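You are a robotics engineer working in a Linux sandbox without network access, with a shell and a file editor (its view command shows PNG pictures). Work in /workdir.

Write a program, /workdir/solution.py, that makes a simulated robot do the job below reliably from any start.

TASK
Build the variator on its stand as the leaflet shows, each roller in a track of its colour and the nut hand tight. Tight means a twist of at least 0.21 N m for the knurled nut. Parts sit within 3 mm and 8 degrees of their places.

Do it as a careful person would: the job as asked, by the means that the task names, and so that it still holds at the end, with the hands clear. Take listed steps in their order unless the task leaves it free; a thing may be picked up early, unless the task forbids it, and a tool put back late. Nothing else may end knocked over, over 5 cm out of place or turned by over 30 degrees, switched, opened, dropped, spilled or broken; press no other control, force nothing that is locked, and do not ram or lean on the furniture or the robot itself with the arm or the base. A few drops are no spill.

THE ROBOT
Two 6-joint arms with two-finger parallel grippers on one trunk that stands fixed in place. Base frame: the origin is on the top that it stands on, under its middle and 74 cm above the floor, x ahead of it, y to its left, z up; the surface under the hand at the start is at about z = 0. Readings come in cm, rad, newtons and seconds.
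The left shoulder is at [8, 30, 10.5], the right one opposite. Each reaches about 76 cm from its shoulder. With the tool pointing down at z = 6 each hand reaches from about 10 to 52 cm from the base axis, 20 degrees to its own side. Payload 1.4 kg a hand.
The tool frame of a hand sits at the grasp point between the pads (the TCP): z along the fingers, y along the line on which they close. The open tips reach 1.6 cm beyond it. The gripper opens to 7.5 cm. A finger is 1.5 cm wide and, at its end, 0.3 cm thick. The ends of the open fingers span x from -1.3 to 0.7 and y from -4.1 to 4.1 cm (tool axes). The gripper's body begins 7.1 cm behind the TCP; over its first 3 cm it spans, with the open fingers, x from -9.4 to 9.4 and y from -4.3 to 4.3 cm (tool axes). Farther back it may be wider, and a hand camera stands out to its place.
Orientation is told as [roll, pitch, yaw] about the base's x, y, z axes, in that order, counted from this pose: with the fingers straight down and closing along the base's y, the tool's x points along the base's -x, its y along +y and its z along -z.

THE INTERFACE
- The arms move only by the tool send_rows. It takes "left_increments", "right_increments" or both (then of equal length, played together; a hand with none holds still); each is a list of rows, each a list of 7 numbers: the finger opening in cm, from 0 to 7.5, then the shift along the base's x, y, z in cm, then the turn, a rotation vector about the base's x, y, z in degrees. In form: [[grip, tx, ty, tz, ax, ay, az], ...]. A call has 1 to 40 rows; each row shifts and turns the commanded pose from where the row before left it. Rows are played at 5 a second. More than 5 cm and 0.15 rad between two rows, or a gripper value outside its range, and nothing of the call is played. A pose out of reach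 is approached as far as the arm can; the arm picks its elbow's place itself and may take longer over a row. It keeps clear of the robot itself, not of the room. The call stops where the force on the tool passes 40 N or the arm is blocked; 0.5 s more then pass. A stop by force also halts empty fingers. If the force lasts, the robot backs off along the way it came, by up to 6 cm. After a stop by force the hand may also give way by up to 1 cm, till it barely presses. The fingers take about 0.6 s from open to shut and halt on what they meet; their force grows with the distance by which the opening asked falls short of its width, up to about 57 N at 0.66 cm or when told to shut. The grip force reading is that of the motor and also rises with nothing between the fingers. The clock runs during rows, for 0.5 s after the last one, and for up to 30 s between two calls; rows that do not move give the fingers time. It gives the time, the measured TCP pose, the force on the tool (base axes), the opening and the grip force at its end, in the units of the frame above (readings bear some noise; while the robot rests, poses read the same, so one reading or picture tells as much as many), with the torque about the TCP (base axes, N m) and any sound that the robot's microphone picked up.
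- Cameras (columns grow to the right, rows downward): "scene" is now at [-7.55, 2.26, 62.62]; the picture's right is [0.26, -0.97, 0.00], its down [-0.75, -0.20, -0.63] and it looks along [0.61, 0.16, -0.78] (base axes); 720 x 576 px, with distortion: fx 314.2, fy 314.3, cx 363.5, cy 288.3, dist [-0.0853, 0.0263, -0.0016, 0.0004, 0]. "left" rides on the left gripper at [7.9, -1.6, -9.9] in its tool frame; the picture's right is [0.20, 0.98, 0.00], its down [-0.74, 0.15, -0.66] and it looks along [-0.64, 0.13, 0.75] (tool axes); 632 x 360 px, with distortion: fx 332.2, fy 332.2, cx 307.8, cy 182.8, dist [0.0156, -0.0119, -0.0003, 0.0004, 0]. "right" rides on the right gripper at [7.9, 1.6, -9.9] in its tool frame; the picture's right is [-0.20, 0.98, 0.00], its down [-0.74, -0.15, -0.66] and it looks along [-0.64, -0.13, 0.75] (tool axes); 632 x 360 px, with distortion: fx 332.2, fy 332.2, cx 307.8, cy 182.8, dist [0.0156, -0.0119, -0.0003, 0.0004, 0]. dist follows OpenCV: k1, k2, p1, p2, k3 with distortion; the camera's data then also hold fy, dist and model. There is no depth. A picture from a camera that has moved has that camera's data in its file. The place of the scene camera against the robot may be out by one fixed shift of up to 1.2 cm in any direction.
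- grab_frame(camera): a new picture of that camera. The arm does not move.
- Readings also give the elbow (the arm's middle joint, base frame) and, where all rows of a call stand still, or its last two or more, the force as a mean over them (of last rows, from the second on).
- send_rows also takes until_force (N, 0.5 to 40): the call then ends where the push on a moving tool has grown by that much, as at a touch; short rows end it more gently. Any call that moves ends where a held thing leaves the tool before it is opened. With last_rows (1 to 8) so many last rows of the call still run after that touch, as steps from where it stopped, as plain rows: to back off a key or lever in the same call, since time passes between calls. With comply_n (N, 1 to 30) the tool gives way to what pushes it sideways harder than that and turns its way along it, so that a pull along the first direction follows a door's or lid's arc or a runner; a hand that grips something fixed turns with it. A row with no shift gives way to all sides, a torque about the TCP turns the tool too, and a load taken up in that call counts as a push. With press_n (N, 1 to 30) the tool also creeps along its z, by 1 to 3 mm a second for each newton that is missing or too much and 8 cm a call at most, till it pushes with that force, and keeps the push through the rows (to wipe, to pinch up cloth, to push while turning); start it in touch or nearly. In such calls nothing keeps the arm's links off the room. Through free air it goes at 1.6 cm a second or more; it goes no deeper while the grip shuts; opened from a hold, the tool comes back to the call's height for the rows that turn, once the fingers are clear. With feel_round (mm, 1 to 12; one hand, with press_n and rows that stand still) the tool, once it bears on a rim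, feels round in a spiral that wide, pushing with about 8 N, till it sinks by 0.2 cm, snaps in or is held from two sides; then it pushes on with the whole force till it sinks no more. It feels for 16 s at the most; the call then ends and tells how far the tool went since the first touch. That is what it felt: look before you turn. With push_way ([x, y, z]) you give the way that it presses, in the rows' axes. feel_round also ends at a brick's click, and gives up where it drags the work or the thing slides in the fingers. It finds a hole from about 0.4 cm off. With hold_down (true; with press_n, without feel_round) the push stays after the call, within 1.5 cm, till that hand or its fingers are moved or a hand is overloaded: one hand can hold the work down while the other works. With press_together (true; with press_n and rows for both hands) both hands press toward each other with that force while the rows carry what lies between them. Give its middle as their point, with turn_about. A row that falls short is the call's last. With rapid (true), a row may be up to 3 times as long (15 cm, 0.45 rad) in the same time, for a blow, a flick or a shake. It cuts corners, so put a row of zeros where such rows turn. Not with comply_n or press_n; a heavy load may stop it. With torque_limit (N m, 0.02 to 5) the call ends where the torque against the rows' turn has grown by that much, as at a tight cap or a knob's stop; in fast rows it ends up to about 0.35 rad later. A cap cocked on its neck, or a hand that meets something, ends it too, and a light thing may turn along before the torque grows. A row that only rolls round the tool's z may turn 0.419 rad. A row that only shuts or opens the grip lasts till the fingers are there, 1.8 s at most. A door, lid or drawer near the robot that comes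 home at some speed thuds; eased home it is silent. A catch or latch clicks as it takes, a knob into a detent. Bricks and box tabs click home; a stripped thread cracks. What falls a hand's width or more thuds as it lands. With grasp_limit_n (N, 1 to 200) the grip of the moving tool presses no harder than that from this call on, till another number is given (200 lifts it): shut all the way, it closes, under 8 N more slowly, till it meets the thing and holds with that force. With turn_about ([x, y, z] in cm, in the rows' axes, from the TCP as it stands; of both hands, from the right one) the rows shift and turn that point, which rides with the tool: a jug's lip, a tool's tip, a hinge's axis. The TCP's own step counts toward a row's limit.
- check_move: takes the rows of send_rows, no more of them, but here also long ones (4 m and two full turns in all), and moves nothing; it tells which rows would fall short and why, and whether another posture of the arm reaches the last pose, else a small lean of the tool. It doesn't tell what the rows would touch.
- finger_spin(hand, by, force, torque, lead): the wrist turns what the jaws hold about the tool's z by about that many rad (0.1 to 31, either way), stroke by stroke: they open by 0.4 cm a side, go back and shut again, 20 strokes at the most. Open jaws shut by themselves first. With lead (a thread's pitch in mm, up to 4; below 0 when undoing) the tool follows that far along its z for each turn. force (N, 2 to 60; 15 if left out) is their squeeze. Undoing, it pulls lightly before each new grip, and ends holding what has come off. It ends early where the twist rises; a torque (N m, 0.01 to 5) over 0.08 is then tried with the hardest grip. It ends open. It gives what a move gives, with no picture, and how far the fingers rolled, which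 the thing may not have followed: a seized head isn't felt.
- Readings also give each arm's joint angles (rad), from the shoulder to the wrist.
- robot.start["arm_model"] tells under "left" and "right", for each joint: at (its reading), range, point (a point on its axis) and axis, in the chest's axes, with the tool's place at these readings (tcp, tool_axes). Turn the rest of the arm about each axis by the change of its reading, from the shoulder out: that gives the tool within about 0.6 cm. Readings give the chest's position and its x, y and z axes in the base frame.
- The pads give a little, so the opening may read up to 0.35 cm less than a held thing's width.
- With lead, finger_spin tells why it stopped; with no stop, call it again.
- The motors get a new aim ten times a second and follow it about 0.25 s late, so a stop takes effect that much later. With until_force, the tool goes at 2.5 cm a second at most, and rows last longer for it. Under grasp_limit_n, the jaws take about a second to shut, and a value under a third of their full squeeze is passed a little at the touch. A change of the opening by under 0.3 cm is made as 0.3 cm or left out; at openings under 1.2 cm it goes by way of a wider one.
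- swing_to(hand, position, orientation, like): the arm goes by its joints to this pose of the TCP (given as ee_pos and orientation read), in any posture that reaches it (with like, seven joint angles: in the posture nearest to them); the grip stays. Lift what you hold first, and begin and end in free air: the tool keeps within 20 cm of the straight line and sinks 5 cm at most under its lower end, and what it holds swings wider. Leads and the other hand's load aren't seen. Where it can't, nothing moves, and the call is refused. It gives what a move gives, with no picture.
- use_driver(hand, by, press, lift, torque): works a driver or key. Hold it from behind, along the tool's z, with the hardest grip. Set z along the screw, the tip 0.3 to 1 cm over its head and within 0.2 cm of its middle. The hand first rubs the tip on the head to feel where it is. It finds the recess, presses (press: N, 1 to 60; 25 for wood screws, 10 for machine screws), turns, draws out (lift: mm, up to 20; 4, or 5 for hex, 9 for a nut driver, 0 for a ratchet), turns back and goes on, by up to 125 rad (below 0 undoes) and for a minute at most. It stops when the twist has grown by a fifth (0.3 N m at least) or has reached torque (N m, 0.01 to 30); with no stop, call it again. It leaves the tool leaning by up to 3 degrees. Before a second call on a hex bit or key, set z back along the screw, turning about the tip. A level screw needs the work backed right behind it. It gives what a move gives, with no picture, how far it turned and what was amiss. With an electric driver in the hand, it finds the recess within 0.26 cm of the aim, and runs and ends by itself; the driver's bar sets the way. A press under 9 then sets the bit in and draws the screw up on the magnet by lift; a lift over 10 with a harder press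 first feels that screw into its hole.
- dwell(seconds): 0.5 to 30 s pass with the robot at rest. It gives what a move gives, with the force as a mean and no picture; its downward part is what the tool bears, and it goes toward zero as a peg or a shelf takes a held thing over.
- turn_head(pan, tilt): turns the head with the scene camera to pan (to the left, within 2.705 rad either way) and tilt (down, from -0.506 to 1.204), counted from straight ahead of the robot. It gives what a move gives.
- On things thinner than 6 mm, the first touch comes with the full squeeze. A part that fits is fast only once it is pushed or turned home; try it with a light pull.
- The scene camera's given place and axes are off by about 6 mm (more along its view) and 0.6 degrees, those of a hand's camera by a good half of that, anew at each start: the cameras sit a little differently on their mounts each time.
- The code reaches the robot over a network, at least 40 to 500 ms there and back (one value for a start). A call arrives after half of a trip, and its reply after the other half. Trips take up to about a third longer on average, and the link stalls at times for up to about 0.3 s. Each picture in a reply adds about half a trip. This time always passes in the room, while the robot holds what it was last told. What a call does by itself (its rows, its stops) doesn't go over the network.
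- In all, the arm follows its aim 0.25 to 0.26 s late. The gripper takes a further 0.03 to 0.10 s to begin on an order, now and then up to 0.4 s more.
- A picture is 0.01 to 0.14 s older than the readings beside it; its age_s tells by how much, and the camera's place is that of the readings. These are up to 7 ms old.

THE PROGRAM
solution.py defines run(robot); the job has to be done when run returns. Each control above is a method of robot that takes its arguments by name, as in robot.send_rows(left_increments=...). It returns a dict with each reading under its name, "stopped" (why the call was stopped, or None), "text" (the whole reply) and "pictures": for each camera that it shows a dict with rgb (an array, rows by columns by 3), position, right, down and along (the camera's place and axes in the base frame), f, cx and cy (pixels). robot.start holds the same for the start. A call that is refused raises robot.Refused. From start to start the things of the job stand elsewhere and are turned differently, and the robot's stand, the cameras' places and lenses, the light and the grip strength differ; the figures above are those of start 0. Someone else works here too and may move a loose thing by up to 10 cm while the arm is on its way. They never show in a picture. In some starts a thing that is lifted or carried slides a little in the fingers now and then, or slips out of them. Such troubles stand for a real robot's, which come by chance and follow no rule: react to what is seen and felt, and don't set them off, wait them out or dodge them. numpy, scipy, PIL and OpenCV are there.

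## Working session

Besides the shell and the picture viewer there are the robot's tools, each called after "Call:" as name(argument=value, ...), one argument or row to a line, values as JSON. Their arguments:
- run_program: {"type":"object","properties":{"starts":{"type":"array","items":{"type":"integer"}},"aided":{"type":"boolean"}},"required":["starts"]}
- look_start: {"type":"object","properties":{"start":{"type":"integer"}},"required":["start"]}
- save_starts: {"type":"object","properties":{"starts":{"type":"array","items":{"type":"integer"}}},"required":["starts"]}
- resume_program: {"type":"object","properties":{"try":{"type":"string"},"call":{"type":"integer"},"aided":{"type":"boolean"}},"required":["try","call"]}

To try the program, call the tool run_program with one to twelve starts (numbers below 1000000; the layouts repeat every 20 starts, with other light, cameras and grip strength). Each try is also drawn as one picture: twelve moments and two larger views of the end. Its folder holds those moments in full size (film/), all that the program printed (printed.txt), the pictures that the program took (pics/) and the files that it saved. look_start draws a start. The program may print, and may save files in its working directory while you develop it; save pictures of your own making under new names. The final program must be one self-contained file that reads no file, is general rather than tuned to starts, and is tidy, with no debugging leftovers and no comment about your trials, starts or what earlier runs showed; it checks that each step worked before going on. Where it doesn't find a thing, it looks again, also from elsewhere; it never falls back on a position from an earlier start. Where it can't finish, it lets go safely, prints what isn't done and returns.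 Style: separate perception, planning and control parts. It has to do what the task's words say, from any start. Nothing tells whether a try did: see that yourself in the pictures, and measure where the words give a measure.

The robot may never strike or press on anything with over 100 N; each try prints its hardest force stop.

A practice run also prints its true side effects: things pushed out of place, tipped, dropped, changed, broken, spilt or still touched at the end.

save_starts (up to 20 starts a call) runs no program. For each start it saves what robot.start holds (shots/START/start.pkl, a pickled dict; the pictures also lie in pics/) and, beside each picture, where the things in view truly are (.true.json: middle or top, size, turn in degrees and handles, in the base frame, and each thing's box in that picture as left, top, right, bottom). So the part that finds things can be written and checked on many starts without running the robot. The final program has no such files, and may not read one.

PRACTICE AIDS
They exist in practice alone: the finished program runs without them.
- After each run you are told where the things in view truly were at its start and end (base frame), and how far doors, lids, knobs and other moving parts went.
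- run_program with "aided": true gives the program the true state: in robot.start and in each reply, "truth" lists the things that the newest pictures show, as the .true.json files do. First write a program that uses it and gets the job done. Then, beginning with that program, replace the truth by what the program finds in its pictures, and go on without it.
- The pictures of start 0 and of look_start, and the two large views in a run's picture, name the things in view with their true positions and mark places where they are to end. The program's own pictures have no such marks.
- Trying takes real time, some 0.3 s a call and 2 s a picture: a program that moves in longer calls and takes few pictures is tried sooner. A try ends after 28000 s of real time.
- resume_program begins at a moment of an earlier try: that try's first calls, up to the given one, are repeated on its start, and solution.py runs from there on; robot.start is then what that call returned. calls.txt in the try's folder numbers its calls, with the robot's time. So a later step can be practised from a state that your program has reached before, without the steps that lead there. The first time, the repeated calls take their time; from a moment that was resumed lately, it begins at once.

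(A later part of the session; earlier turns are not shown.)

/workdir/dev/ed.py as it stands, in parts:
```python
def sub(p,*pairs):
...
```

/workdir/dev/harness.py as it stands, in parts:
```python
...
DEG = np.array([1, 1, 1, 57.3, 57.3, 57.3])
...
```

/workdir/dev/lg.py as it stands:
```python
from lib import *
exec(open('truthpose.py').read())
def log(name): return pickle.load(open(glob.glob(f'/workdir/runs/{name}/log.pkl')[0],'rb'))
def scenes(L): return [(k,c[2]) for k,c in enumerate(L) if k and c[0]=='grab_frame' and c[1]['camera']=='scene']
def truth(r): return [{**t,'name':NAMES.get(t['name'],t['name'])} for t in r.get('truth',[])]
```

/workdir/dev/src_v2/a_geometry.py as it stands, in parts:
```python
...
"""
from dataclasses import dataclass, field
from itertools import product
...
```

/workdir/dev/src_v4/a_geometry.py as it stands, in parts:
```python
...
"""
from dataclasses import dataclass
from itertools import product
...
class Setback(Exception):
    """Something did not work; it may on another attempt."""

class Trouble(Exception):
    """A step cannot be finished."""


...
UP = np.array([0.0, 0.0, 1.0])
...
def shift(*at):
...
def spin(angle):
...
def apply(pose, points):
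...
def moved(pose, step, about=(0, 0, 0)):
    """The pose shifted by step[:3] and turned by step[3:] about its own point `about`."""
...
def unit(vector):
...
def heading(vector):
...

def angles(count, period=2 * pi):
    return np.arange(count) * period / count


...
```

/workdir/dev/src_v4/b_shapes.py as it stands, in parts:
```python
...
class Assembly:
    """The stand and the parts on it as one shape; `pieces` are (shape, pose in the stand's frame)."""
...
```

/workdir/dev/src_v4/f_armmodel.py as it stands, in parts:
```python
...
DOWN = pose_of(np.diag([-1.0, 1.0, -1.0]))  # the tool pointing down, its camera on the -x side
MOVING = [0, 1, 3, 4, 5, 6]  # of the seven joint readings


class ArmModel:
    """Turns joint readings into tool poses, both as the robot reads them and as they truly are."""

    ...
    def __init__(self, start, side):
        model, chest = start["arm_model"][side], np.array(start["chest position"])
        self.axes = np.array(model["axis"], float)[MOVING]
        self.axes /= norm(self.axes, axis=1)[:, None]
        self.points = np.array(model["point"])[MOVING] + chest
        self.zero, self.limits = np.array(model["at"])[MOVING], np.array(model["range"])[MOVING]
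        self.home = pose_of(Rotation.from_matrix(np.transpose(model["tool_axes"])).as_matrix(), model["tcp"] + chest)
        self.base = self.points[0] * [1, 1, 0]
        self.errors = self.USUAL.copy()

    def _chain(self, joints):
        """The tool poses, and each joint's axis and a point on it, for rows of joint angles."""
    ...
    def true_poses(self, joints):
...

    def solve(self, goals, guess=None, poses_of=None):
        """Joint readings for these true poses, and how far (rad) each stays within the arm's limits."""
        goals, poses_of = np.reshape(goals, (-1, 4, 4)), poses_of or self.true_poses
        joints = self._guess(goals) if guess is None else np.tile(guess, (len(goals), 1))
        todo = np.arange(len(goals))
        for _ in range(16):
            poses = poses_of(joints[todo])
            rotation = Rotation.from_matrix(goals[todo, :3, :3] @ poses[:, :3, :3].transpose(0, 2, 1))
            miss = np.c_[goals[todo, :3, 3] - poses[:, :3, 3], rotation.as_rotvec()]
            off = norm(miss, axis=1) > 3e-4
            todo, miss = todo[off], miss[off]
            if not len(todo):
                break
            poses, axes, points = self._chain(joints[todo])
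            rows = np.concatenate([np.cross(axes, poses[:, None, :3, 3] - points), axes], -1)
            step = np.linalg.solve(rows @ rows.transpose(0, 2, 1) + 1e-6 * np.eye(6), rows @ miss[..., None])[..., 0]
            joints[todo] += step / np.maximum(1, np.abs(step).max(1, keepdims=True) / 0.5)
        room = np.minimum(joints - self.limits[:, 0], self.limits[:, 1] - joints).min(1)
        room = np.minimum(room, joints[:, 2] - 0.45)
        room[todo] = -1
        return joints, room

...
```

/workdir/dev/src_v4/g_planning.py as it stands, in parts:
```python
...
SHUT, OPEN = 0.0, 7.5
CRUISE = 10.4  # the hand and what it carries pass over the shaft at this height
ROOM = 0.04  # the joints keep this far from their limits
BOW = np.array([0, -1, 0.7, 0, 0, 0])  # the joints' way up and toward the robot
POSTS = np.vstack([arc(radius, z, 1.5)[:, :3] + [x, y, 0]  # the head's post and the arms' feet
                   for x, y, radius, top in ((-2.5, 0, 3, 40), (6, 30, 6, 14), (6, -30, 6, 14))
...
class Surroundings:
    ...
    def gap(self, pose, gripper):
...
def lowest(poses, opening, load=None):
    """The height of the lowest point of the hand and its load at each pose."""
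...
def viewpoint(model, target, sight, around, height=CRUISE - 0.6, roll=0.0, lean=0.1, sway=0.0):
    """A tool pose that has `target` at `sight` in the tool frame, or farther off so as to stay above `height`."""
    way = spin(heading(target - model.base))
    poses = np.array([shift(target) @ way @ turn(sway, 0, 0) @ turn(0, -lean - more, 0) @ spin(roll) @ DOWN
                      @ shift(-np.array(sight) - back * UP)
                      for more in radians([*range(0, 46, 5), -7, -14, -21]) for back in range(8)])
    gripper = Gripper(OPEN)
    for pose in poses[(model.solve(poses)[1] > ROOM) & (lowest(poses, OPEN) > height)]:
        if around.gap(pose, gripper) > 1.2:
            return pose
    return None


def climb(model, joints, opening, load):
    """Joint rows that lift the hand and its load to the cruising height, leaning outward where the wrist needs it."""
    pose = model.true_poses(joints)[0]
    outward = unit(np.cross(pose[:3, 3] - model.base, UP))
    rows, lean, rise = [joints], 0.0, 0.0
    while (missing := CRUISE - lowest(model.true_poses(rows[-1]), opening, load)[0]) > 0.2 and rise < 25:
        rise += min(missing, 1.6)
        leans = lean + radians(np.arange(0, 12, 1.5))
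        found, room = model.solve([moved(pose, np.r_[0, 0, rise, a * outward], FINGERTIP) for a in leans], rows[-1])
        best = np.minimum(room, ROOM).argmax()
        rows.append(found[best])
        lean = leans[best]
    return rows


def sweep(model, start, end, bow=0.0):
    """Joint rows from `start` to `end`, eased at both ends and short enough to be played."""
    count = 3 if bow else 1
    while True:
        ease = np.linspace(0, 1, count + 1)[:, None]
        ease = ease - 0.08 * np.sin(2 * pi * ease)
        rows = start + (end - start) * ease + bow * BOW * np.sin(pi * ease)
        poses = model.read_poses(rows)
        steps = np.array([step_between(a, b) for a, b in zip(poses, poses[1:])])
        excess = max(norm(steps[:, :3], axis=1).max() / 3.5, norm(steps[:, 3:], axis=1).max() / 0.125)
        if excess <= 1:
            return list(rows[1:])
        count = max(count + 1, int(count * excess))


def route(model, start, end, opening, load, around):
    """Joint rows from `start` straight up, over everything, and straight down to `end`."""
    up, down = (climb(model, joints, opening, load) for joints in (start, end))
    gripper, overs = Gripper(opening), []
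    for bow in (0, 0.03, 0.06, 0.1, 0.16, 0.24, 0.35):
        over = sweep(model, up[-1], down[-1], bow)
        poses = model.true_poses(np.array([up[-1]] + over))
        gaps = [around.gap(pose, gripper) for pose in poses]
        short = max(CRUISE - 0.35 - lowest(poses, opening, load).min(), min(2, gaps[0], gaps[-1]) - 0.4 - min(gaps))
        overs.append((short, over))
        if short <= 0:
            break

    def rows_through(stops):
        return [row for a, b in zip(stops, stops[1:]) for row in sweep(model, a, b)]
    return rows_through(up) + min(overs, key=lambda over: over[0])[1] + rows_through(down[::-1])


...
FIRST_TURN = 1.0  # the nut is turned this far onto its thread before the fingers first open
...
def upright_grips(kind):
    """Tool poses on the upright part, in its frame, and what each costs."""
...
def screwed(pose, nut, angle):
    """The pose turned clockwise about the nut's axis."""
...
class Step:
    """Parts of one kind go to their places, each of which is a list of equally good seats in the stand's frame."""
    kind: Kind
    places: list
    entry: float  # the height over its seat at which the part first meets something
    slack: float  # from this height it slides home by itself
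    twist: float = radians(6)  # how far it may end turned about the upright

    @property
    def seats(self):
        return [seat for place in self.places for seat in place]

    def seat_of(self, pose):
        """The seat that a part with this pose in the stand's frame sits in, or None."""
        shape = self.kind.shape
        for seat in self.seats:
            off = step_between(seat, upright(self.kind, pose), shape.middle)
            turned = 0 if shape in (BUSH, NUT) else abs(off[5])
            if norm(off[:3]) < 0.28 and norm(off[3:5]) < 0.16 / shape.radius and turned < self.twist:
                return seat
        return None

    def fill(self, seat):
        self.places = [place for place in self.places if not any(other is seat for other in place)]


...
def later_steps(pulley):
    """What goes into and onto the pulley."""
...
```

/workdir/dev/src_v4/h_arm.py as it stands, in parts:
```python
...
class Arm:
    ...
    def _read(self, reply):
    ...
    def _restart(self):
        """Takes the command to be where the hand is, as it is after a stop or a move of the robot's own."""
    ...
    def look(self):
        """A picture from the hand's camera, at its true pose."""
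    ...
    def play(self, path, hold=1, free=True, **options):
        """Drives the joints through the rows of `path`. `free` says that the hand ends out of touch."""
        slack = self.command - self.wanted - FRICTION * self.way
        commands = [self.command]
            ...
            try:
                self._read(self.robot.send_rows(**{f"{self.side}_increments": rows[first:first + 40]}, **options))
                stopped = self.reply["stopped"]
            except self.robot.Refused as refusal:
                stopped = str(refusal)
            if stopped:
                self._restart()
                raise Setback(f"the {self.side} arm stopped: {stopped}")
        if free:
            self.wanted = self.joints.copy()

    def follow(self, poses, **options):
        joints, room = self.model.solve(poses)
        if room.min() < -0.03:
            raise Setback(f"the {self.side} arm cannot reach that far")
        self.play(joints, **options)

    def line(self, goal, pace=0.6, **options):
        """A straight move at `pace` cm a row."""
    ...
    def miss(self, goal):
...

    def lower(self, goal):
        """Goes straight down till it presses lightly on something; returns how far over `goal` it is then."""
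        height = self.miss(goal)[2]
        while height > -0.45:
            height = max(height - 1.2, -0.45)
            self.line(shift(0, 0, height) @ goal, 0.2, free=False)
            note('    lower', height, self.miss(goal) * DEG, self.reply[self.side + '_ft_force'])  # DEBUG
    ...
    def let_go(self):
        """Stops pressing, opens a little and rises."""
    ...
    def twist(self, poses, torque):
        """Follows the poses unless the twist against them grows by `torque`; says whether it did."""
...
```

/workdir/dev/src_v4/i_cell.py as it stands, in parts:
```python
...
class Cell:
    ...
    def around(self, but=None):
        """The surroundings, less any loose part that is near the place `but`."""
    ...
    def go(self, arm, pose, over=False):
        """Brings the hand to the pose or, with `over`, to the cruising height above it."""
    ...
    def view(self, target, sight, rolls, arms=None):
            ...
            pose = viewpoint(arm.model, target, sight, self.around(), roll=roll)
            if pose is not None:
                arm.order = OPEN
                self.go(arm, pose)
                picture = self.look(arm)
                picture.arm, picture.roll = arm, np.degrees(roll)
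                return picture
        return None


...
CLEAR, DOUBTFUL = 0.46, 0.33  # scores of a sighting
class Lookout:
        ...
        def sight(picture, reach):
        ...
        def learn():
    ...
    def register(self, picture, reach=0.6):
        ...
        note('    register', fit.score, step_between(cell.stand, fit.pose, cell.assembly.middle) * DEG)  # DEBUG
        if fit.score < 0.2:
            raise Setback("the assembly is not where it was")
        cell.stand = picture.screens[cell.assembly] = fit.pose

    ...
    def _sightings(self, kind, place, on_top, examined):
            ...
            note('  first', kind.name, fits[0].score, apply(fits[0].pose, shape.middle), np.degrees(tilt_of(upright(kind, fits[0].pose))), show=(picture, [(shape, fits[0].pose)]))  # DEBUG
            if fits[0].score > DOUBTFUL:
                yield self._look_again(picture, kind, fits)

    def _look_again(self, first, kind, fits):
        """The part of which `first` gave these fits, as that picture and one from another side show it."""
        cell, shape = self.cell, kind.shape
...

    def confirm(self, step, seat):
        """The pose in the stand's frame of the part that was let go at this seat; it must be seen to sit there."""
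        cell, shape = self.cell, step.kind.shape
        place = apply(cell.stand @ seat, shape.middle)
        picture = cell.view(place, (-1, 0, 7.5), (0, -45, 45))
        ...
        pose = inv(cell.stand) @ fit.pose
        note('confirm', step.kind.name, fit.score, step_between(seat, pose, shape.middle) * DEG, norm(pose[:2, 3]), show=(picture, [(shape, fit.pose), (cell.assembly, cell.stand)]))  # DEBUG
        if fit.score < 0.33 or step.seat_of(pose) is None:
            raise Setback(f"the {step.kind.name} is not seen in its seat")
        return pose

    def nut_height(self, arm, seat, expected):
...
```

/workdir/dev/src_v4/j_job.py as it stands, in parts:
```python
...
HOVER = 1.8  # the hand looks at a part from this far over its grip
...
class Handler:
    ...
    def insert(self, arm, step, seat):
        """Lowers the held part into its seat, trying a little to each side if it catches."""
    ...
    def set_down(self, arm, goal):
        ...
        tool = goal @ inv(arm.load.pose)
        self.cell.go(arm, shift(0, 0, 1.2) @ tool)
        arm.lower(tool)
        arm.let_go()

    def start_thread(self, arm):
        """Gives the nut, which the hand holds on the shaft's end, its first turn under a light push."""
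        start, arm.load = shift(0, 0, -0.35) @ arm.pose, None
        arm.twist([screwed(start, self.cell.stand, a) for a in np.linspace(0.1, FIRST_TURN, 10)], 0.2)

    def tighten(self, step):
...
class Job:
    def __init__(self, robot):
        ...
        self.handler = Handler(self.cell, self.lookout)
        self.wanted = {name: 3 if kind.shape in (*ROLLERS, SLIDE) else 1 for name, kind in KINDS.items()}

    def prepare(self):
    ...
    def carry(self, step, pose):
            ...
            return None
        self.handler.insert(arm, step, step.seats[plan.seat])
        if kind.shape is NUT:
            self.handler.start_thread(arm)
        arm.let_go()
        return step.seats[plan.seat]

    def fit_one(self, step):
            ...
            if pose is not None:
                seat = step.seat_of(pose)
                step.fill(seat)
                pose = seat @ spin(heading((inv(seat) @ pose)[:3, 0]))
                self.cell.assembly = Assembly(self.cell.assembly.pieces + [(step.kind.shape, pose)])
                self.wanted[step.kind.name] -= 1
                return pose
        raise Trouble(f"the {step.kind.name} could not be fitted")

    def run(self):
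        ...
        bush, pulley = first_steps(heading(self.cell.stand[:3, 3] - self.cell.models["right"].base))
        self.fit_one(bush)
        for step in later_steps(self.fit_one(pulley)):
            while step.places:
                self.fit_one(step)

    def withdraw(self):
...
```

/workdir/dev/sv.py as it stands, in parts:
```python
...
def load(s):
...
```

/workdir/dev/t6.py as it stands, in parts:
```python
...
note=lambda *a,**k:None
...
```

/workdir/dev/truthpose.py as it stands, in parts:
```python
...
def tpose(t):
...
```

```bash
cd /workdir/dev; python - <<'E'
from lg import *
L=log('015_start20')
for k in (75,76,77,78,79,80,82,88,89,91,93,95,113,115,117):
    r=L[k][2]
    T=[(t['centre'],t['tilt'],t['foot_top_z']) for t in truth(r) if t['name']=='pulley']
    if T: print(k,L[k][0],L[k][1],T)
print([(t['name'],t['centre'],t['size']) for t in truth(L[0]) if 'board' in t['name'] or 'stand' in t['name'] or 'pulley' in t['name']])
for k in (83,84,107,108): print(k,L[k][2]['left_ee_pos'],L[k][2]['right_ee_pos'])
E
sed -n 55,100p ../runs/015_start20/notes.txt | cut -c1-170
```

```text
75 send_rows {'left_increments': [[4.4, 0.0186880893020529, 0.26798221708205006, -0.10766002307820877, 0.48594351294628735, -0.7047478517898204, 0.29744341313823786], [4.4, 0.01714317105007268, 0.05634233439331382, -0.3071575210754425, 0.17453913469999668, -0.3260866699107871, -0.02778913313375233], [4.4, 0.0, 0.0, 0.0, 0.0, 0.0, 0.0]]} [([35.7, 33.9, 3.9], 0, [1.4, 6.3])]
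76 send_rows {'left_increments': [[4.4, 0.019528517444221904, -0.37635756140848997, -0.14644144246996404, -0.3782479391120175, -0.060156747622464694, -0.2875411626500764], [4.4, 0.0, 0.0, 0.0, 0.0, 0.0, 0.0]]} [([35.7, 33.9, 3.9], 0, [1.4, 6.3])]
77 send_rows {'left_increments': [[4.4, -0.017876554428589486, 0.02639081469411053, -0.4704638277823676, 0.053189541735768675, 0.4838034161059179, -0.3279149070114159], [4.4, 0.015268275190159386, 0.008830226130690733, -0.27240492271037553, 0.02343039003936004, 0.06914799338456279, -0.06377573707646159], [4.4, 0.0152421973080763, 0.008825314874890466, -0.272424804128125, 0.02342653752770939, 0.06917761145220246, -0.06377635045636662], [4.4, 0.0, 0.0, 0.0, 0.0, 0.0, 0.0]]} [([35.7, 33.9, 3.9], 0, [1.4, 6.3])]
78 send_rows {'left_increments': [[0.0, 0.0, 0.0, 0.0, 0.0, 0.0, 0.0], [0.0, 0.0, 0.0, 0.0, 0.0, 0.0, 0.0]], 'grasp_limit_n': 200} [([35.7, 33.8, 3.9], 0, [1.4, 6.3])]
79 send_rows {'left_increments': [[0.0, 0.16533180137987813, 0.021038449043302876, 0.8606346461569565, 0.0649485408255675, -0.5704281666091788, 4.709393634700594e-05], [0.0, -0.0024748444965396743, 0.0018069767628219324, 0.4519619304924305, 0.00018212348181885705, -0.0012435466245908017, -1.675437065606401e-05], [0.0, -0.0025485445338091495, 0.0017996038740335507, 0.4518288945138842, 0.0001761246884604302, -0.0011534719035444579, -1.6821869663786565e-05], [0.0, -0.002618601621385608, 0.0017926879200729218, 0.4516956847690885, 0.00017024517683703955, -0.0010639569725392683, -1.6893893563693547e-05], [0.0, 0.0, 0.0, 0.0, 0.0, 0.0, 0.0]]} [([35.2, 33.7, 5.1], 2, [2.5, 7.7])]
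80 grab_frame {'camera': 'left'} [([35.2, 33.7, 5.1], 2, [2.5, 7.7])]
82 grab_frame {'camera': 'left'} [([25.7, 12.2, 12.9], 0, [10.4, 15.4])]
88 send_rows {'left_increments': [[4.04, 0.46170331475073567, -0.602588069135102, 1.0959794712407298, 0.4738783916658694, -2.4374222274432413, -1.151594223665075], [4.04, 0.3677481649201795, -0.36412059734517754, 1.0670256463873287, 0.7066756167478611, -2.3520565913888514, -0.8782550004464056], [4.04, 0.36933130540317904, -0.45318216024313074, 1.2698945310317313, 0.8289134508919948, -2.7801523749459895, -1.0344581029470976], [4.04, 0.3512276253834017, -0.5786589123575894, 1.5445203829774314, 0.993747881863565, -3.3648400267303322, -1.2450344731219818], [4.04, 0.28214962951351197, -0.7341833272614764, 1.8589103077149005, 1.1801996237730596, -4.044741719723496, -1.4836010010893321], [4.04, 0.13536989743959538, -0.9069454050695569, 2.1713497512994024, 1.364283561093091, -4.748567764133981, -1.7189650631507167], [4.04, -0.10211278094958232, -1.0772425214503087, 2.4345219612355677, 1.5216986576469615, -5.402589715031944, -1.9188995473552832], [4.04, -0.42157011276877654, -1.2205337191850347, 2.6030156094133154, 1.6307765187115864, -5.938164917587149, -2.0549247410944362], [4.04, -0.789925457580857, -1.312591147789938, 2.6433883239654214, 1.675511822047386, -6.298608397766783, -2.1073068968027773], [4.04, -1.1554475183565742, -1.3363666647716386, 2.5435679809982474, 1.648314889427728, -6.4449342425968545, -2.0688560030139787], [4.04, -1.4611211076584212, -1.287546264138669, 2.3172379868045567, 1.5517522933618284, -6.360155933336854, -1.9460573380640869], [4.04, -1.6609677314727804, -1.175913886626688, 2.0003885699177175, 1.3983598057433755, -6.051790762773582, -1.7569225664444041], [4.04, -1.7327452989721621, -1.0218085830062904, 1.6409224994274112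, 1.2080746073813395, -5.5520387245236735, -1.5263314925115465], [4.04, -1.6823438886844713, -0.8496344498600834, 1.285694452216319, 1.0038872807200727, -4.915111784954154, -1.2806737974245095], [4.04, -1.5394893139705843, -0.6816167345707242, 0.9702651767806358, 0.8072550352347093, -4.211602060215982, -1.0436152042072444], [4.04, -1.3480749004903956, -0.534137379754533, 0.7145703064266797, 0.6348848635260814, -3.5204659212110454, -0.8338965313414375], [4.04, -1.155524094757972, -0.41703977890035304, 0.5243277478908652, 0.49760351503841416, -2.9197872792022976, -0.6649287443219865], [4.04, -1.004300975108606, -0.33475529281950145, 0.3955042901965413, 0.4008450808554458, -2.4776935282867005, -0.5452538183670608], [4.04, -0.9266666796570959, -0.2877122740692357, 0.3186323719158395, 0.3456139548830933, -2.244641781555517, -0.4789252879815745], [4.04, 0.0, 0.0, 0.0, 0.0, 0.0, 0.0]]} [([54.4, 45.1, 2.5], 0, [0.0, 4.9])]
89 grab_frame {'camera': 'scene'} [([54.4, 45.1, 2.5], 0, [0.0, 4.9])]
91 grab_frame {'camera': 'left'} [([54.4, 45.1, 2.5], 0, [0.0, 4.9])]
93 grab_frame {'camera': 'left'} [([54.4, 45.1, 2.5], 0, [0.0, 4.9])]
95 grab_frame {'camera': 'left'} [([54.4, 45.1, 2.5], 0, [0.0, 4.9])]
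113 grab_frame {'camera': 'scene'} [([34.3, 43.3, 3.4], 0, [0.9, 5.8])]
115 grab_frame {'camera': 'left'} [([34.3, 43.3, 3.4], 0, [0.9, 5.8])]
117 grab_frame {'camera': 'left'} [([34.3, 43.3, 3.4], 0, [0.9, 5.8])]
[('variator stand', [25.8, 12.2, 4.6], [15.0, 15.0, 9.2]), ('pulley', [35.7, 33.9, 3.9], [11.2, 11.2, 4.9]), ('pulley parts board', [29.2, 38.4, 1.8], [28.0, 31.0, 3.6]), ('roller parts board', [29.6, -15.0, 0.8], [28.0, 31.0, 1.5])]
83 [53.88, 45.07, 3.9] [41.34, -29.93, 42.08]
84 [53.91, 45.01, 3.8] [41.34, -29.93, 42.08]
107 [33.73, 43.39, 5.06] [41.33, -29.93, 42.1]
108 [33.78, 43.24, 4.77] [41.33, -29.93, 42.1]
[72]   twice pulley 0.66 [36.48 34.58  4.29] 0.0 60.43 #36 col 1.00
[72] plan pulley left 5 0.56 lean [15.   15.19] [26.64 12.55  2.97] [-0.13  0.05  2.06  0.76  1.55 -0.12  0.75 -0.09  2.12  0.83  1.52 -0.22]
[74]   hover 0.65 [-0.   -0.11  0.03  0.28 -0.44 -0.26] #37 col 1.00
[77]   at grip [-0.01 -0.   -0.03 -0.07  0.07 -0.21]
[78]   shut 3.34 [-0.01  0.02 -0.03  0.15  0.13 -0.26]
[80]     held fits 0.61 0.61 [-0.    0.   -0.01 -0.1  -0.01 -0.25] [-0.    0.   -0.01 -0.1  -0.   -0.25]
[80]   held 0.61 #38 col 1.00
[82]     held fits 0.59 0.6 [ 0.01  0.    0.   -0.04 -0.09 -0.04] [ 0.01  0.    0.   -0.05 -0.09 -0.06]
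[82]   held 0.59 #39 col 1.00
[82]     wide register 0.19 0.2
[82]     register 0.19 [0.04 0.02 0.03 0.2  0.03 0.  ]
[82] SETBACK the assembly is not where it was
[84]     lower 0.13 [-0.11 -0.    1.23  0.18 -0.13 -0.07] [0.3, 0.4, 2.9]
[89] survey 0.53 0.53 [-0.14  0.04  0.31]
[91]     register 0.48 [ 0.09  0.05  0.02  0.1  -0.09  0.  ]
[91]   first pulley 0.1 [26.42 14.47  7.15] 9.66 #40 col 0.69
[91]   first pulley 0.09 [26.56  9.81  6.81] 13.91 #41 col 0.61
[93]   first pulley 0.64 [55.13 46.18  3.17] 0.82 #42 col 1.00
[95]   twice pulley 0.66 [55.14 46.17  3.15] 0.0 90.4 #43 col 1.00
[95] plan pulley left 5 0.68 lean [22.   22.16] [26.73 12.6   3.  ] [-0.29  0.76  1.13  0.86  1.67  0.22  0.72 -0.2   2.23  0.72  1.48 -0.23]
[97]   hover 0.66 [-0.01 -0.2   0.08  0.71 -0.55 -0.24] #44 col 1.00
[101]   at grip [-0.05 -0.12 -0.02 -0.29  0.04  0.22]
[102]   shut 3.34 [-0.08 -0.08 -0.01 -0.2   0.1   0.32]
[104]     held fits 0.6 0.6 [-0.04 -0.    0.03 -0.33 -0.02  0.43] [-0.04 -0.    0.04 -0.32 -0.01  0.45]
[104]   held 0.6 #45 col 1.00
[106]     held fits 0.57 0.57 [-0.01  0.    0.01  0.03  0.06 -0.05] [-0.01 -0.    0.01  0.04  0.06 -0.05]
[106]   held 0.57 #46 col 1.00
[106]     wide register 0.19 0.19
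[106]     register 0.19 [-0.01 -0.11  0.03  0.09  0.13  0.  ]
[106] SETBACK the assembly is not where it was
[108]     lower -0.05 [ 0.09  0.1   0.86  0.29 -0.14 -0.  ] [-0.8, 0.0, 5.3]
[113] survey 0.53 0.53 [-0.22 -0.01  0.27]
[115]     register 0.48 [-0.02 -0.02  0.   -0.03  0.04  0.  ]
[115]   first pulley 0.09 [26.21 14.3   7.05] 9.15 #47 col 0.70
[115]   first pulley 0.08 [26.43  9.74  6.75] 15.17 #48 col 0.66
[117]   first pulley 0.65 [34.97 44.13  3.86] 0.64 #49 col 1.00
[119]   twice pulley 0.66 [34.95 44.13  3.9 ] 0.0 89.81 #50 col 1.00
[119] plan pulley left 5 0.56 lean [15.   15.15] [26.71 12.58  3.  ] [-0.44  0.11  2.02  0.74  1.61  0.08  0.75 -0.09  2.12  0.83  1.52 -0.22]
[121]   hover 0.67 [ 0.03 -0.1   0.03  0.66 -0.35 -0.2 ] #51 col 1.00
[123]   at grip [ 0.04  0.02 -0.07 -0.18 -0.43  0.07]
[124]   shut 3.34 [-0.    0.03 -0.1   0.2  -0.08  0.21]
[126]     held fits 0.62 0.62 [-0.04  0.    0.01  0.07 -0.21 -0.01] [-0.05  0.    0.01  0.06 -0.2  -0.01]
[126]   held 0.62 #52 col 1.00
[128]     held fits 0.58 0.58 [-0.    0.01  0.01  0.05  0.11 -0.1 ] [-0.    0.01  0.01  0.05  0.12 -0.1 ]
[128]   held 0.58 #53 col 1.00
[128]     wide register 0.21 0.21
```

```bash
cd /workdir/dev; cat > /tmp/e1.py <<'E'
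import sys;sys.path.insert(0,'/workdir/dev')
from ed import sub
sub('a_geometry.py','''def angles(count, period''','''def off_segment(points, start, end):
    """The distance of each point from the straight piece between start and end."""
    along = ((points - start) * (end - start)).sum(-1) / ((end - start) ** 2).sum(-1)
    return norm(points - start - np.clip(along, 0, 1)[..., None] * (end - start), axis=-1)


def angles(count, period''')
sub('f_armmodel.py','''MOVING = [0, 1, 3, 4, 5, 6]  # of the seven joint readings
''','''MOVING = [0, 1, 3, 4, 5, 6]  # of the seven joint readings
ROOM = 0.04  # the joints keep this far from their limits
HEAD_POST = np.array([(-2.5, 0, 0), (-2.5, 0, 60)])
HAND_BALLS = np.array([(7.6, -1.6, -12, 1.6), (-2.4, 0, -1, 4.3), (-0.7, 4.9, -6.2, 1.7), (-0.7, -4.9, -6.2, 1.7)])
''','''        self.base = self.points[0] * [1, 1, 0]
''','''        self.limits[0, 1], self.limits[2, 0] = 1.35, 0.45  # off the other arm, and with the elbow bent
        self.base = self.points[0] * [1, 1, 0]
        self.balls = HAND_BALLS * [1, np.sign(self.base[1]), 1, 1]  # around the hand: x, y, z and radius
        self.barred = []  # postures that the robot would not take
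''','''    def solve(self, goals, guess=None, poses_of=None):
        """Joint readings for these true poses, and how far (rad) each stays within the arm's limits."""
''','''    def room(self, joints, margin=0.3):
        """How far (rad) each posture is within the arm's limits; ROOM with the hand `margin` off the robot itself."""
        poses, _, points = self._chain(joints)
        balls = self.balls[:, :3] @ poses[:, :3, :3].transpose(0, 2, 1) + poses[:, None, :3, 3]
        rods = (self.base, self.base + 11 * UP, 5.6), (points[:, 1:2], points[:, 2:3], 4.9), (*HEAD_POST, 4.0)
        gaps = np.hstack([off_segment(balls, start, end) - radius - self.balls[:, 3] for start, end, radius in rods])
        return np.column_stack([joints - self.limits[:, 0], self.limits[:, 1] - joints, ROOM + (gaps - margin) / 30,
                                *(norm(joints - barred, axis=1) - 0.08 for barred in self.barred)]).min(1)

    def solve(self, goals, guess=None, poses_of=None, margin=0.3):
        """Joint readings for these true poses, and the room that each has; it is -1 where there are none."""
''','''        room = np.minimum(joints - self.limits[:, 0], self.limits[:, 1] - joints).min(1)
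        room = np.minimum(room, joints[:, 2] - 0.45)
''','''        room = self.room(joints, margin)
''')
sub('g_planning.py','''ROOM = 0.04  # the joints keep this far from their limits
BOW = np.array([0, -1, 0.7, 0, 0, 0])  # the joints' way up and toward the robot
''','''WIDE_BERTH = 2.5  # where it is free to, the hand keeps this far off the robot itself
INWARD, OUTWARD = np.array([(0, -1, 0.7, 0, 0, 0), (0, 0, -1, 0, 0, 0)])  # two ways for the joints to lift the hand
BOWS = [size * way for size in (0, 0.03, 0.06, 0.1, 0.16, 0.24, 0.35) for way in (INWARD, OUTWARD)][1:]
''','''    for pose in poses[(model.solve(poses)[1] > ROOM) &''','''    for pose in poses[(model.solve(poses, margin=WIDE_BERTH)[1] > ROOM) &''',
'''    """Joint rows that lift the hand and its load to the cruising height, leaning outward where the wrist needs it."""
    pose = model.true_poses(joints)[0]
    outward = unit(np.cross(pose[:3, 3] - model.base, UP))
    rows, lean, rise = [joints], 0.0, 0.0
    while (missing := CRUISE - lowest(model.true_poses(rows[-1]), opening, load)[0]) > 0.2 and rise < 25:
        rise += min(missing, 1.6)
        leans = lean + radians(np.arange(0, 12, 1.5))
        found, room = model.solve([moved(pose, np.r_[0, 0, rise, a * outward], FINGERTIP) for a in leans], rows[-1])
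        best = np.minimum(room, ROOM).argmax()
        rows.append(found[best])
        lean = leans[best]
    return rows
''','''    """Joint rows that lift the hand and its load to the cruising height.

    The hand leans outward where the wrist needs it and, once it has risen, moves out if it is near the robot.
    """
    pose = model.true_poses(joints)[0]
    outward = unit((pose[:3, 3] - model.base) * [1, 1, 0])
    rows, step = [joints], np.zeros(6)
    while (missing := CRUISE - lowest(model.true_poses(rows[-1]), opening, load)[0]) > 0.2 and step[2] < 25:
        steps = [step + np.r_[out * outward + min(missing, 1.6) * UP, lean * np.cross(outward, UP)]
                 for out in ((0, 0.8, 1.6) if step[2] else (0,)) for lean in radians(np.arange(0, 12, 1.5))]
        found, room = model.solve([moved(pose, step, FINGERTIP) for step in steps], rows[-1],
                                  margin=min(0.3 + 0.5 * step[2], WIDE_BERTH))
        best = np.minimum(room, ROOM).argmax()
        rows.append(found[best])
        step = steps[best]
    return rows
''','''def sweep(model, start, end, bow=0.0):
    """Joint rows from `start` to `end`, eased at both ends and short enough to be played."""
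    count = 3 if bow else 1
''','''def sweep(model, start, end, bow=BOWS[0]):
    """Joint rows from `start` to `end`, eased at both ends and short enough to be played."""
    count = 3 if bow.any() else 1
''','bow * BOW * np.sin','bow * np.sin',
'''    for bow in (0, 0.03, 0.06, 0.1, 0.16, 0.24, 0.35):
        over = sweep(model, up[-1], down[-1], bow)
        poses = model.true_poses(np.array([up[-1]] + over))
        gaps = [around.gap(pose, gripper) for pose in poses]
        short = max(CRUISE - 0.35 - lowest(poses, opening, load).min(), min(2, gaps[0], gaps[-1]) - 0.4 - min(gaps))
''','''    for bow in BOWS:
        over = sweep(model, up[-1], down[-1], bow)
        rows = np.array([up[-1]] + over)
        poses, room = model.true_poses(rows), model.room(rows, WIDE_BERTH)
        gaps = [around.gap(pose, gripper) for pose in poses]
        short = max(CRUISE - 0.35 - lowest(poses, opening, load).min(), min(2, gaps[0], gaps[-1]) - 0.4 - min(gaps),
                    15 * (min(ROOM, room[0], room[-1]) - room.min()) - 0.2)
''',
'''            if norm(off[:3]) < 0.28 and norm(off[3:5]) < 0.16 / shape.radius and turned < self.twist:''',
'''            if norm(off[:3]) < 0.35 and norm(off[3:5]) < min(0.28 / shape.radius, 0.15) and turned < self.twist:''',
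'''    def fill(self, seat):
        self.places = [place for place in self.places if not any(other is seat for other in place)]
''','''    def fill(self, pose):
        """Books the part with this pose in the stand's frame as fitted; returns the pose with which it sits."""
        seat = self.seat_of(pose)
        place = next(index for index, place in enumerate(self.places) if any(other is seat for other in place))
        self.filled[place] = seat @ spin(heading((inv(seat) @ pose)[:3, 0]))
        return self.filled[place]
''','''    twist: float = radians(6)  # how far it may end turned about the upright

    @property
    def seats(self):
        return [seat for place in self.places for seat in place]
''','''    twist: float = radians(6)  # how far it may end turned about the upright
    filled: dict = field(default_factory=dict)  # the pose of the part in each place that has one

    @property
    def seats(self):
        """The seats of the places that are still empty."""
        return [seat for index, place in enumerate(self.places) if index not in self.filled for seat in place]
''')
sub('a_geometry.py','from dataclasses import dataclass','from dataclasses import dataclass, field')
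sub('h_arm.py','''                stopped = self.reply["stopped"]
            except self.robot.Refused as refusal:
                stopped = str(refusal)
''','''                stopped = self.reply["stopped"]
                if not stopped and "out of reach" in self.reply["text"]:
                    self.model.barred += [self.joints, self.wanted]
                    stopped = "a pose was out of reach"
            except self.robot.Refused as refusal:
                stopped = str(refusal)
''','''        if room.min() < -0.03:''','''        if room.min() < -0.1:''',
'''    def lower(self, goal):
        """Goes straight down till it presses lightly on something; returns how far over `goal` it is then."""
        height = self.miss(goal)[2]
        while height > -0.45:
            height = max(height - 1.2, -0.45)
''','''    def lower(self, goal, beyond=0.45):
        """Goes straight down till it presses lightly on something; returns how far over `goal` it is then."""
        height = self.miss(goal)[2]
        while height > -beyond:
            height = max(height - 1.2, -beyond)
''')
E
python /tmp/e1.py; grep -n "room\[0\] < -0.02" src/i_cell.py
```

```text
44:        if room[0] < -0.02:
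```

```bash
cd /workdir/dev; cat > /tmp/e2.py <<'E'
import sys;sys.path.insert(0,'/workdir/dev')
from ed import sub
sub('a_geometry.py','''class Trouble(Exception):''','''class OutOfReach(Setback):
    """The arm cannot take a pose."""


class Trouble(Exception):''','from dataclasses import','from contextlib import suppress\nfrom dataclasses import')
sub('h_arm.py','''            try:
                self._read(self.robot.send_rows(**{f"{self.side}_increments": rows[first:first + 40]}, **options))
                stopped = self.reply["stopped"]
                if not stopped and "out of reach" in self.reply["text"]:
                    self.model.barred += [self.joints, self.wanted]
                    stopped = "a pose was out of reach"
            except self.robot.Refused as refusal:
                stopped = str(refusal)
            if stopped:
                self._restart()
                raise Setback(f"the {self.side} arm stopped: {stopped}")
        if free:
            self.wanted = self.joints.copy()
''','''            try:
                self._send(rows[first:first + 40], options)
            except Setback:
                self._restart()
                raise
        if free:
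            self.wanted = self.joints.copy()

    def _send(self, rows, options):
        try:
            self._read(self.robot.send_rows(**{f"{self.side}_increments": rows}, **options))
        except self.robot.Refused as refusal:
            raise Setback(f"a move of the {self.side} arm was refused: {refusal}") from None
        if self.reply["stopped"]:
            raise Setback(f"the {self.side} arm stopped: {self.reply['stopped']}")
        if "out of reach" in self.reply["text"]:
            note('   SHORT', self.joints, [l for l in self.reply['text'].splitlines() if 'out of reach' in l])  # DEBUG
            self.model.barred += [self.joints, self.wanted]
            raise OutOfReach(f"the {self.side} arm fell short")
''','''            raise Setback(f"the {self.side} arm cannot reach that far")''','''            raise OutOfReach(f"the {self.side} arm cannot reach that far")''')
sub('i_cell.py','''        if room[0] < -0.02:
            raise Setback(''','''        if room[0] < -0.1:
            raise OutOfReach(''',
'''            if pose is not None:
                arm.order = OPEN
                self.go(arm, pose)
                picture = self.look(arm)
                picture.arm, picture.roll = arm, np.degrees(roll)
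                return picture
''','''            if pose is not None:
                with suppress(OutOfReach):
                    arm.order = OPEN
                    self.go(arm, pose)
                    picture = self.look(arm)
                    picture.arm, picture.roll = arm, np.degrees(roll)
                    return picture
''','''            if pose is not None:
                cell.go(arm, pose)
                pictures.append(arm.look())
                sight(pictures[-1], 3.5 if len(seen) < 2 else 1.6)
                if seen:
                    learn()
''','''            if pose is not None:
                with suppress(OutOfReach):
                    cell.go(arm, pose)
                    pictures.append(arm.look())
                    sight(pictures[-1], 3.5 if len(seen) < 2 else 1.6)
                if seen:
                    learn()
''','''        if fit.score < 0.2:
            raise Setback("the assembly is not where it was")
''','''        if fit.score < (0.1 if norm((fit.pose - cell.stand)[:2, 3]) < 0.4 else 0.2):
            raise Setback("the assembly is not where it was")
''','''            if fits[0].score > DOUBTFUL:
                yield self._look_again(picture, kind, fits)
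''','''            if fits[0].score > DOUBTFUL:
                fit = self._look_again(picture, kind, fits)
                if all(norm(apply(fit.pose, shape.middle) - other) > 1.1 for other in fitted):
                    yield fit
''','''    def confirm(self, step, seat):
        """The pose in the stand's frame of the part that was let go at this seat; it must be seen to sit there."""
        cell, shape = self.cell, step.kind.shape
        place''','''    def sight_seat(self, shape, seat):
        """The fit, in the stand's frame, of a part that should be at this seat but is not counted to the assembly."""
        cell = self.cell
        place''','''        note('confirm', step.kind.name, fit.score,''','''        note('confirm', fit.score,''','''        if fit.score < 0.33 or step.seat_of(pose) is None:
            raise Setback(f"the {step.kind.name} is not seen in its seat")
        return pose
''','''        return Fit(pose, fit.score)

    def confirm(self, step, seat):
        """The pose in the stand's frame of the part that was let go at this seat; it must be seen to sit there."""
        fit = self.sight_seat(step.kind.shape, seat)
        if fit.score < DOUBTFUL or step.seat_of(fit.pose) is None:
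            raise Setback(f"the {step.kind.name} is not seen in its seat")
        return fit.pose
''')
sub('j_job.py','''        self.cell.go(arm, shift(0, 0, 1.2) @ tool)
        arm.lower(tool)
''','''        self.cell.go(arm, shift(HOVER * UP) @ tool)
        arm.lower(tool, beyond=1.2)
''','''    def start_thread(self, arm):
        """Gives the nut, which the hand holds on the shaft's end, its first turn under a light push."""
        start, arm.load = shift(0, 0, -0.35) @ arm.pose, None
        arm.twist([screwed(start, self.cell.stand, a) for a in np.linspace(0.1, FIRST_TURN, 10)], 0.2)
''','''    def start_thread(self, arm, step, seat):
        """Sets the held nut on the shaft and turns it under a light push, till a light pull shows that it has caught."""
        for _ in range(3):
            self.insert(arm, step, seat)
            start, nut, arm.load = shift(0, 0, -0.45) @ arm.pose, arm.load, None
            arm.twist([screwed(start, self.cell.stand, a) for a in np.linspace(0.1, FIRST_TURN, 10)], 0.2)
            turned = arm.pose
            arm.line(shift(0, 0, 1.2) @ turned, 0.3, free=False)
            note('  pull', arm.miss(turned) * DEG, arm.reply[arm.side + '_ft_force'])  # DEBUG
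            if arm.miss(turned)[2] < 0.6:
                return
            arm.load = nut
        raise Setback("the nut does not catch the thread")
''','''        self.handler.insert(arm, step, step.seats[plan.seat])
        if kind.shape is NUT:
            self.handler.start_thread(arm)
        arm.let_go()
''','''        put_in = self.handler.start_thread if kind.shape is NUT else self.handler.insert
        put_in(arm, step, step.seats[plan.seat])
        arm.let_go()
''','''        self.wanted = {name: 3 if kind.shape in (*ROLLERS, SLIDE) else 1 for name, kind in KINDS.items()}
''','''        self.steps = []  # as far as their seats are known

    @property
    def wanted(self):
        """How many parts of each kind are still to be fitted."""
        fitted = {step.kind: len(step.filled) for step in self.steps}
        return {name: (3 if kind.shape in (*ROLLERS, SLIDE) else 1) - fitted.get(kind, 0) for name, kind in KINDS.items()}

    def update_assembly(self):
        pieces = [(step.kind.shape, pose) for step in self.steps for pose in step.filled.values()]
        self.cell.assembly = Assembly([(STAND, np.eye(4))] + pieces)
''','''                seat = step.seat_of(pose)
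                step.fill(seat)
                pose = seat @ spin(heading((inv(seat) @ pose)[:3, 0]))
                self.cell.assembly = Assembly(self.cell.assembly.pieces + [(step.kind.shape, pose)])
                self.wanted[step.kind.name] -= 1
                return pose
        raise Trouble(f"the {step.kind.name} could not be fitted")
''','''                step.fill(pose)
                self.update_assembly()
                return
        raise Trouble(f"the {step.kind.name} could not be fitted")

    def recheck(self, step):
        """Looks at each fitted part of the step again; the place of one that is gone counts as empty."""
        for place in list(step.filled):
            pose = step.filled.pop(place)
            self.update_assembly()
            with suppress(Setback):
                if self.lookout.sight_seat(step.kind.shape, pose).score < 0.22:
                    print(f"Again: a {step.kind.name} has left its seat.")
                    continue
            step.filled[place] = pose
        self.update_assembly()

    def complete(self, *steps):
        """Fits the parts of these steps and makes sure that fitting one has not unseated another."""
        self.steps += steps
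        for _ in range(3):
            for step in steps:
                while step.seats:
                    self.fit_one(step)
            for step in steps:
                if len(step.places) > 1:
                    self.recheck(step)
            if not any(step.seats for step in steps):
                return
        raise Trouble("the parts do not stay in their seats")
''','''        self.fit_one(bush)
        for step in later_steps(self.fit_one(pulley)):
            while step.places:
                self.fit_one(step)
''','''        self.complete(bush, pulley)
        red, blue, plate, slides, nut = later_steps(pulley.filled[0])
        self.complete(red, blue)
        self.complete(plate, slides)
        self.complete(nut)
''')
sub('g_planning.py','''        """Books the part with this pose in the stand's frame as fitted; returns the pose with which it sits."""''','''        """Counts the part with this pose in the stand's frame as fitted."""''','''        return self.filled[place]
''','')
E
python /tmp/e2.py; python build.py; cat lib.py | head -20; cat sv.py | head; (timeout 560 python t6.py "range(0,10)" > tmp/t6a.txt &  timeout 560 python t6.py "range(10,20)" > tmp/t6b.txt; wait); cat tmp/t6a.txt tmp/t6b.txt
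```

```text
2070 lines
import glob,pickle,os,time
for _f in sorted(glob.glob('/workdir/dev/src/*.py')): exec(compile(open(_f).read(),_f,'exec'))
from mont import mont
np.set_printoptions(precision=2,suppress=True,linewidth=200)
def overlay(pic,items,scale=3,pad=14,gamma=.8,crop=True,text=''):
    im=cv2.resize((255*(pic.rgb[...,::-1]/255.)**gamma).astype(np.uint8),None,fx=scale,fy=scale,interpolation=cv2.INTER_CUBIC);al=[]
    for (shape,pose),c in zip(items,[(255,0,255),(0,255,0),(255,255,0),(0,255,255)]*4):
        uv=pic.edges_of(shape,pose)[1];al.append(uv)
        for p in uv: cv2.circle(im,tuple(int(x) for x in np.round(((p+.5)*scale-.5)*16)),int(6*scale),c,-1,cv2.LINE_AA,4)
    al=np.vstack(al) if al else []
    if crop and len(al):
        lo=(np.maximum(al.min(0)-pad,0)*scale).astype(int);hi=((al.max(0)+pad)*scale).astype(int);im=im[lo[1]:hi[1],lo[0]:hi[0]]
    im=im[::-1,::-1].copy();cv2.putText(im,text,(3,14),0,.5,(0,255,255),1,cv2.LINE_AA)
    return im
def fitto(im,w,h):
    s=min(w/im.shape[1],h/im.shape[0]);return cv2.resize(im,None,fx=s,fy=s,interpolation=cv2.INTER_AREA)
from lib import *
exec(open('truthpose.py').read())
def load(s):
    d=pickle.load(open(glob.glob(f'/workdir/runs/00[78]_start{20+s}/survey.pkl')[0],'rb'))
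    th={}
    for t in d['truth']+things_of(s): th[(NAMES.get(t['name'],t['name']),tuple(t['centre']))]={**t,'name':NAMES.get(t['name'],t['name'])}
    d['things']=list(th.values());return d
def pics(d):
    out=[Picture(x) for x in d['scene']]
    for x,pose,tool in d['hand']:bash: tmp/t6b.txt: No such file or directory
bash: tmp/t6a.txt: No such file or directory
cat: tmp/t6a.txt: No such file or directory
cat: tmp/t6b.txt: No such file or directory
```

```bash
cd /workdir/dev; export OMP_NUM_THREADS=1; (timeout 560 python t6.py "range(0,10)" > /tmp/t6a.txt 2>&1 &  timeout 560 python t6.py "range(10,20)" > /tmp/t6b.txt 2>&1; wait); cat /tmp/t6a.txt /tmp/t6b.txt
```

```text
0 10 bus:l1 pul:l1 ram:l2 sli:r2r2l2 sli:l2l2r2 sli:l2r4l2 nut:r2 3
1 10 bus:l1 pul:r1 ram:l1 sli:r1r1[r1 t1 r2] sli:r3r2r2 sli:r3r2r2 nut:r1 5
2 10 bus:l2 pul:l1 ram:l1 sli:r1l2r2 sli:r3r2r3 sli:r2l1r3 nut:r1 3
3 10 bus:l1 pul:l1 ram:l2 sli:l2r2r2 sli:r2l2[r0 t1 l2] sli:l1[r1 t0 l1]l2 nut:l1 7
4 10 bus:l1 pul:l1 ram:l1 sli:r2r1r6 sli:r2r3r3 sli:r2r3r3 nut:r1 2
5 10 bus:l2 pul:l1 ram:l1 sli:r1r1l3 sli:l3l2r2 sli:l2l2l2 nut:r2 2
6 10 bus:l1 pul:l1 ram:l1 sli:r1[r1 t1 l2][r14 t80 NO] sli:r3r2[r14 t80 NO] sli:r3r2[r14 t80 NO] nut:r1 6
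7 10 bus:l1 pul:l1 ram:l2 sli:r1l2[r0 t1 l2] sli:r3r2r2 sli:r3l1r2 nut:r1 5
8 10 bus:l1 pul:r1 ram:l1 sli:r1[r1 t1 l2]r5 sli:r2r3r3 sli:r2r3r3 nut:r1 4
9 10 bus:l1 pul:l1 ram:l1 sli:[r0 t1 l2]l2r2 sli:r2l2l1 sli:r2r2r3 nut:r2 4
10 10 bus:l1 pul:l1 ram:l1 sli:r3r1[r0 t1 l2] sli:r2r3r2 sli:r2l2r2 nut:r2 6
11 10 bus:l1 pul:r1 ram:r4 sli:r2r3r1 sli:r2r3r3 sli:r2r3r2 nut:r1 3
12 10 bus:l1 pul:l1 ram:l1 sli:[r4 t30 r1]l2r2 sli:[r4 t30 l2]r2r2 sli:[r4 t30 l2]l1r2 nut:l1 8
13 10 bus:r1 pul:l1 ram:l1 sli:l2r2r2 sli:l2l2r3 sli:r2r2r3 nut:r1 2
14 10 bus:l1 pul:l1 ram:l1 sli:r2r1[r1 t1 r2] sli:r2l2r3 sli:r2r3r3 nut:r1 3
15 10 bus:l1 pul:l1 ram:l1 sli:[l4 t25 l2]l3r2 sli:[l4 t25 l2]r2r2 sli:[l4 t25 l1]l2l2 nut:r3 8
16 10 bus:l1 pul:l1 ram:r1 sli:r1[NONE][r1 t1 r2] sli:r2[NONE]r2 sli:r2[NONE]r2 nut:r1 5
17 10 bus:l1 pul:l1 ram:l1 sli:r1r1r8 sli:r3r3r3 sli:r3r3r3 nut:r2 3
18 10 bus:l1 pul:l1 ram:l1 sli:[r0 t1 l2]r1r1 sli:r2l2r3 sli:r2r3r3 nut:r2 4
19 10 bus:l1 pul:l1 ram:l1 sli:r1r2r3 sli:r3r2r3 sli:r2r2r3 nut:r2 2
```

```bash
cd /workdir/dev; export OMP_NUM_THREADS=1; cat > w3.py <<'E'
from sv import *
note=lambda *a,**k:None
for s in (6,16,17,12,15):
    d=load(s);T=d['things']
    print(s,[(t['centre'],t['yaw'],t['tilt']) for t in T if t['name']=='slide piece'],[t['centre'] for t in T if 'stand' in t['name']])
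    st=pickle.load(open(f'../shots/{s}/start.pkl','rb'));M={k:ArmModel(st,k) for k in SIDES}
    if s in(6,16):
      for t in T:
        if t['name']=='slide piece' and t['centre'][0]<21:
            p=tpose(t);G=upright_grips(KINDS['slide piece'])[0];m=M['right']
            J,r=m.solve(p@G);r9=m.solve(p@G,margin=-99)[1];J2,r2=m.solve(shift(0,0,1.8)@p@G)
            print(t['centre'])
            for j,a,b,c,w in zip(J,r,r9,r2,product((0,180),np.degrees(LEANS))): print('  ',w[0],round(w[1]),j,'gap %.1f lim %.2f gap-up %.1f'%((a-ROOM)*30+.3,b,(c-ROOM)*30+.3))
E
python w3.py
```

```text
6 [([39.1, -27.1, 1.7], -11.0, 0), ([30.3, -34.5, 0.8], -136.0, 0), ([18.5, -24.8, 0.6], -173.0, 90)] [[28.5, 7.0, 4.6]]
[18.5, -24.8, 0.6]
   0 -10 [ 0.7  -0.96  2.79  1.17  1.67 -2.57] gap -16.1 lim -0.51 gap-up -16.1
   0 0 [ 0.52 -0.73  2.7   1.17  1.57 -2.74] gap -21.4 lim -0.68 gap-up -21.4
   0 8 [ 0.44 -0.54  2.61  1.2   1.53 -2.83] gap -24.0 lim -0.77 gap-up -24.0
   0 15 [ 0.39 -0.39  2.54  1.25  1.5  -2.89] gap -25.7 lim -0.83 gap-up -25.7
   0 22 [ 0.35 -0.24  2.46  1.3   1.49 -2.93] gap -27.0 lim -0.87 gap-up -27.0
   0 29 [ 0.32 -0.1   2.38  1.36  1.47 -2.97] gap -28.1 lim -0.91 gap-up -28.1
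   0 36 [ 0.3   0.04  2.3   1.43  1.47 -3.  ] gap -29.0 lim -0.94 gap-up -29.0
   180 -10 [ 0.3  -0.09  2.38  1.02  1.54  0.17] gap 1.5 lim 0.51 gap-up 1.8
   180 0 [ 0.33 -0.29  2.49  0.94  1.57  0.21] gap 0.1 lim 0.56 gap-up 0.6
   180 8 [ 0.36 -0.46  2.58  0.89  1.6   0.24] gap -1.0 lim 0.48 gap-up -0.4
   180 15 [ 0.4  -0.62  2.65  0.87  1.64  0.27] gap -1.6 lim 0.41 gap-up -1.1
   180 22 [ 0.46 -0.79  2.71  0.85  1.7   0.32] gap -1.9 lim 0.34 gap-up -1.7
   180 29 [ 0.55 -0.97  2.78  0.86  1.77  0.38] gap -2.0 lim 0.28 gap-up -2.0
   180 36 [ 0.67 -1.14  2.83  0.89  1.88  0.46] gap -1.8 lim 0.22 gap-up -1.8
16 [([43.1, -32.8, 1.7], -62.0, 0), ([17.2, -28.5, 1.7], -62.0, 0), ([24.3, -37.1, 1.7], -177.0, 0)] [[23.5, -8.0, 4.6]]
[17.2, -28.5, 1.7]
   0 -10 [-0.33 -0.35  2.53  1.1   1.45  0.74] gap -0.3 lim 0.44 gap-up -0.3
   0 0 [-0.18 -0.51  2.57  1.08  1.57  0.91] gap -1.2 lim 0.45 gap-up -1.2
   0 8 [-0.01 -0.62  2.6   1.1   1.69  1.07] gap -1.8 lim 0.44 gap-up -1.8
   0 15 [ 0.17 -0.67  2.61  1.12  1.82  1.24] gap -2.2 lim 0.42 gap-up -2.2
   0 22 [ 0.38 -0.68  2.62  1.16  1.95  1.45] gap -2.5 lim 0.37 gap-up -2.6
   0 29 [ 0.59 -0.64  2.62  1.22  2.07  1.68] gap -2.5 lim 0.32 gap-up -2.7
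   0 36 [ 0.78 -0.55  2.62  1.28  2.17  1.93] gap -2.4 lim 0.13 gap-up -2.8
   180 -10 [ 0.81 -0.6   2.65  1.15  1.74 -1.24] gap -1.9 lim 0.39 gap-up -2.0
   180 0 [ 0.53 -0.67  2.63  1.17  1.57 -1.53] gap -1.5 lim 0.36 gap-up -1.6
   180 8 [ 0.29 -0.65  2.61  1.21  1.44 -1.77] gap -1.1 lim 0.29 gap-up -1.1
   180 15 [ 0.1  -0.59  2.58  1.25  1.33 -1.98] gap -0.6 lim 0.08 gap-up -0.6
   180 22 [-0.07 -0.49  2.55  1.3   1.25 -2.17] gap -4.1 lim -0.11 gap-up -4.1
   180 29 [-0.21 -0.37  2.51  1.35  1.19 -2.34] gap -9.2 lim -0.28 gap-up -9.2
   180 36 [-0.32 -0.24  2.47  1.4   1.15 -2.48] gap -13.6 lim -0.42 gap-up -13.6
17 [([41.5, -27.3, 1.7], 25.0, 0), ([31.5, -30.3, 1.7], 9.0, 0), ([21.8, -19.6, 1.7], 14.0, 0)] [[26.3, 7.1, 4.6]]
12 [([35.2, -33.0, 0.6], 11.0, 90), ([25.5, -9.1, 1.7], -115.0, 0), ([24.1, -23.9, 1.7], 96.0, 0)] [[26.7, 7.1, 4.6]]
15 [([19.2, -7.3, 1.0], -133.0, 90), ([20.3, -17.3, 1.7], -85.0, 0), ([22.5, -23.6, 1.7], -83.0, 0)] [[27.5, 2.8, 4.6]]
```

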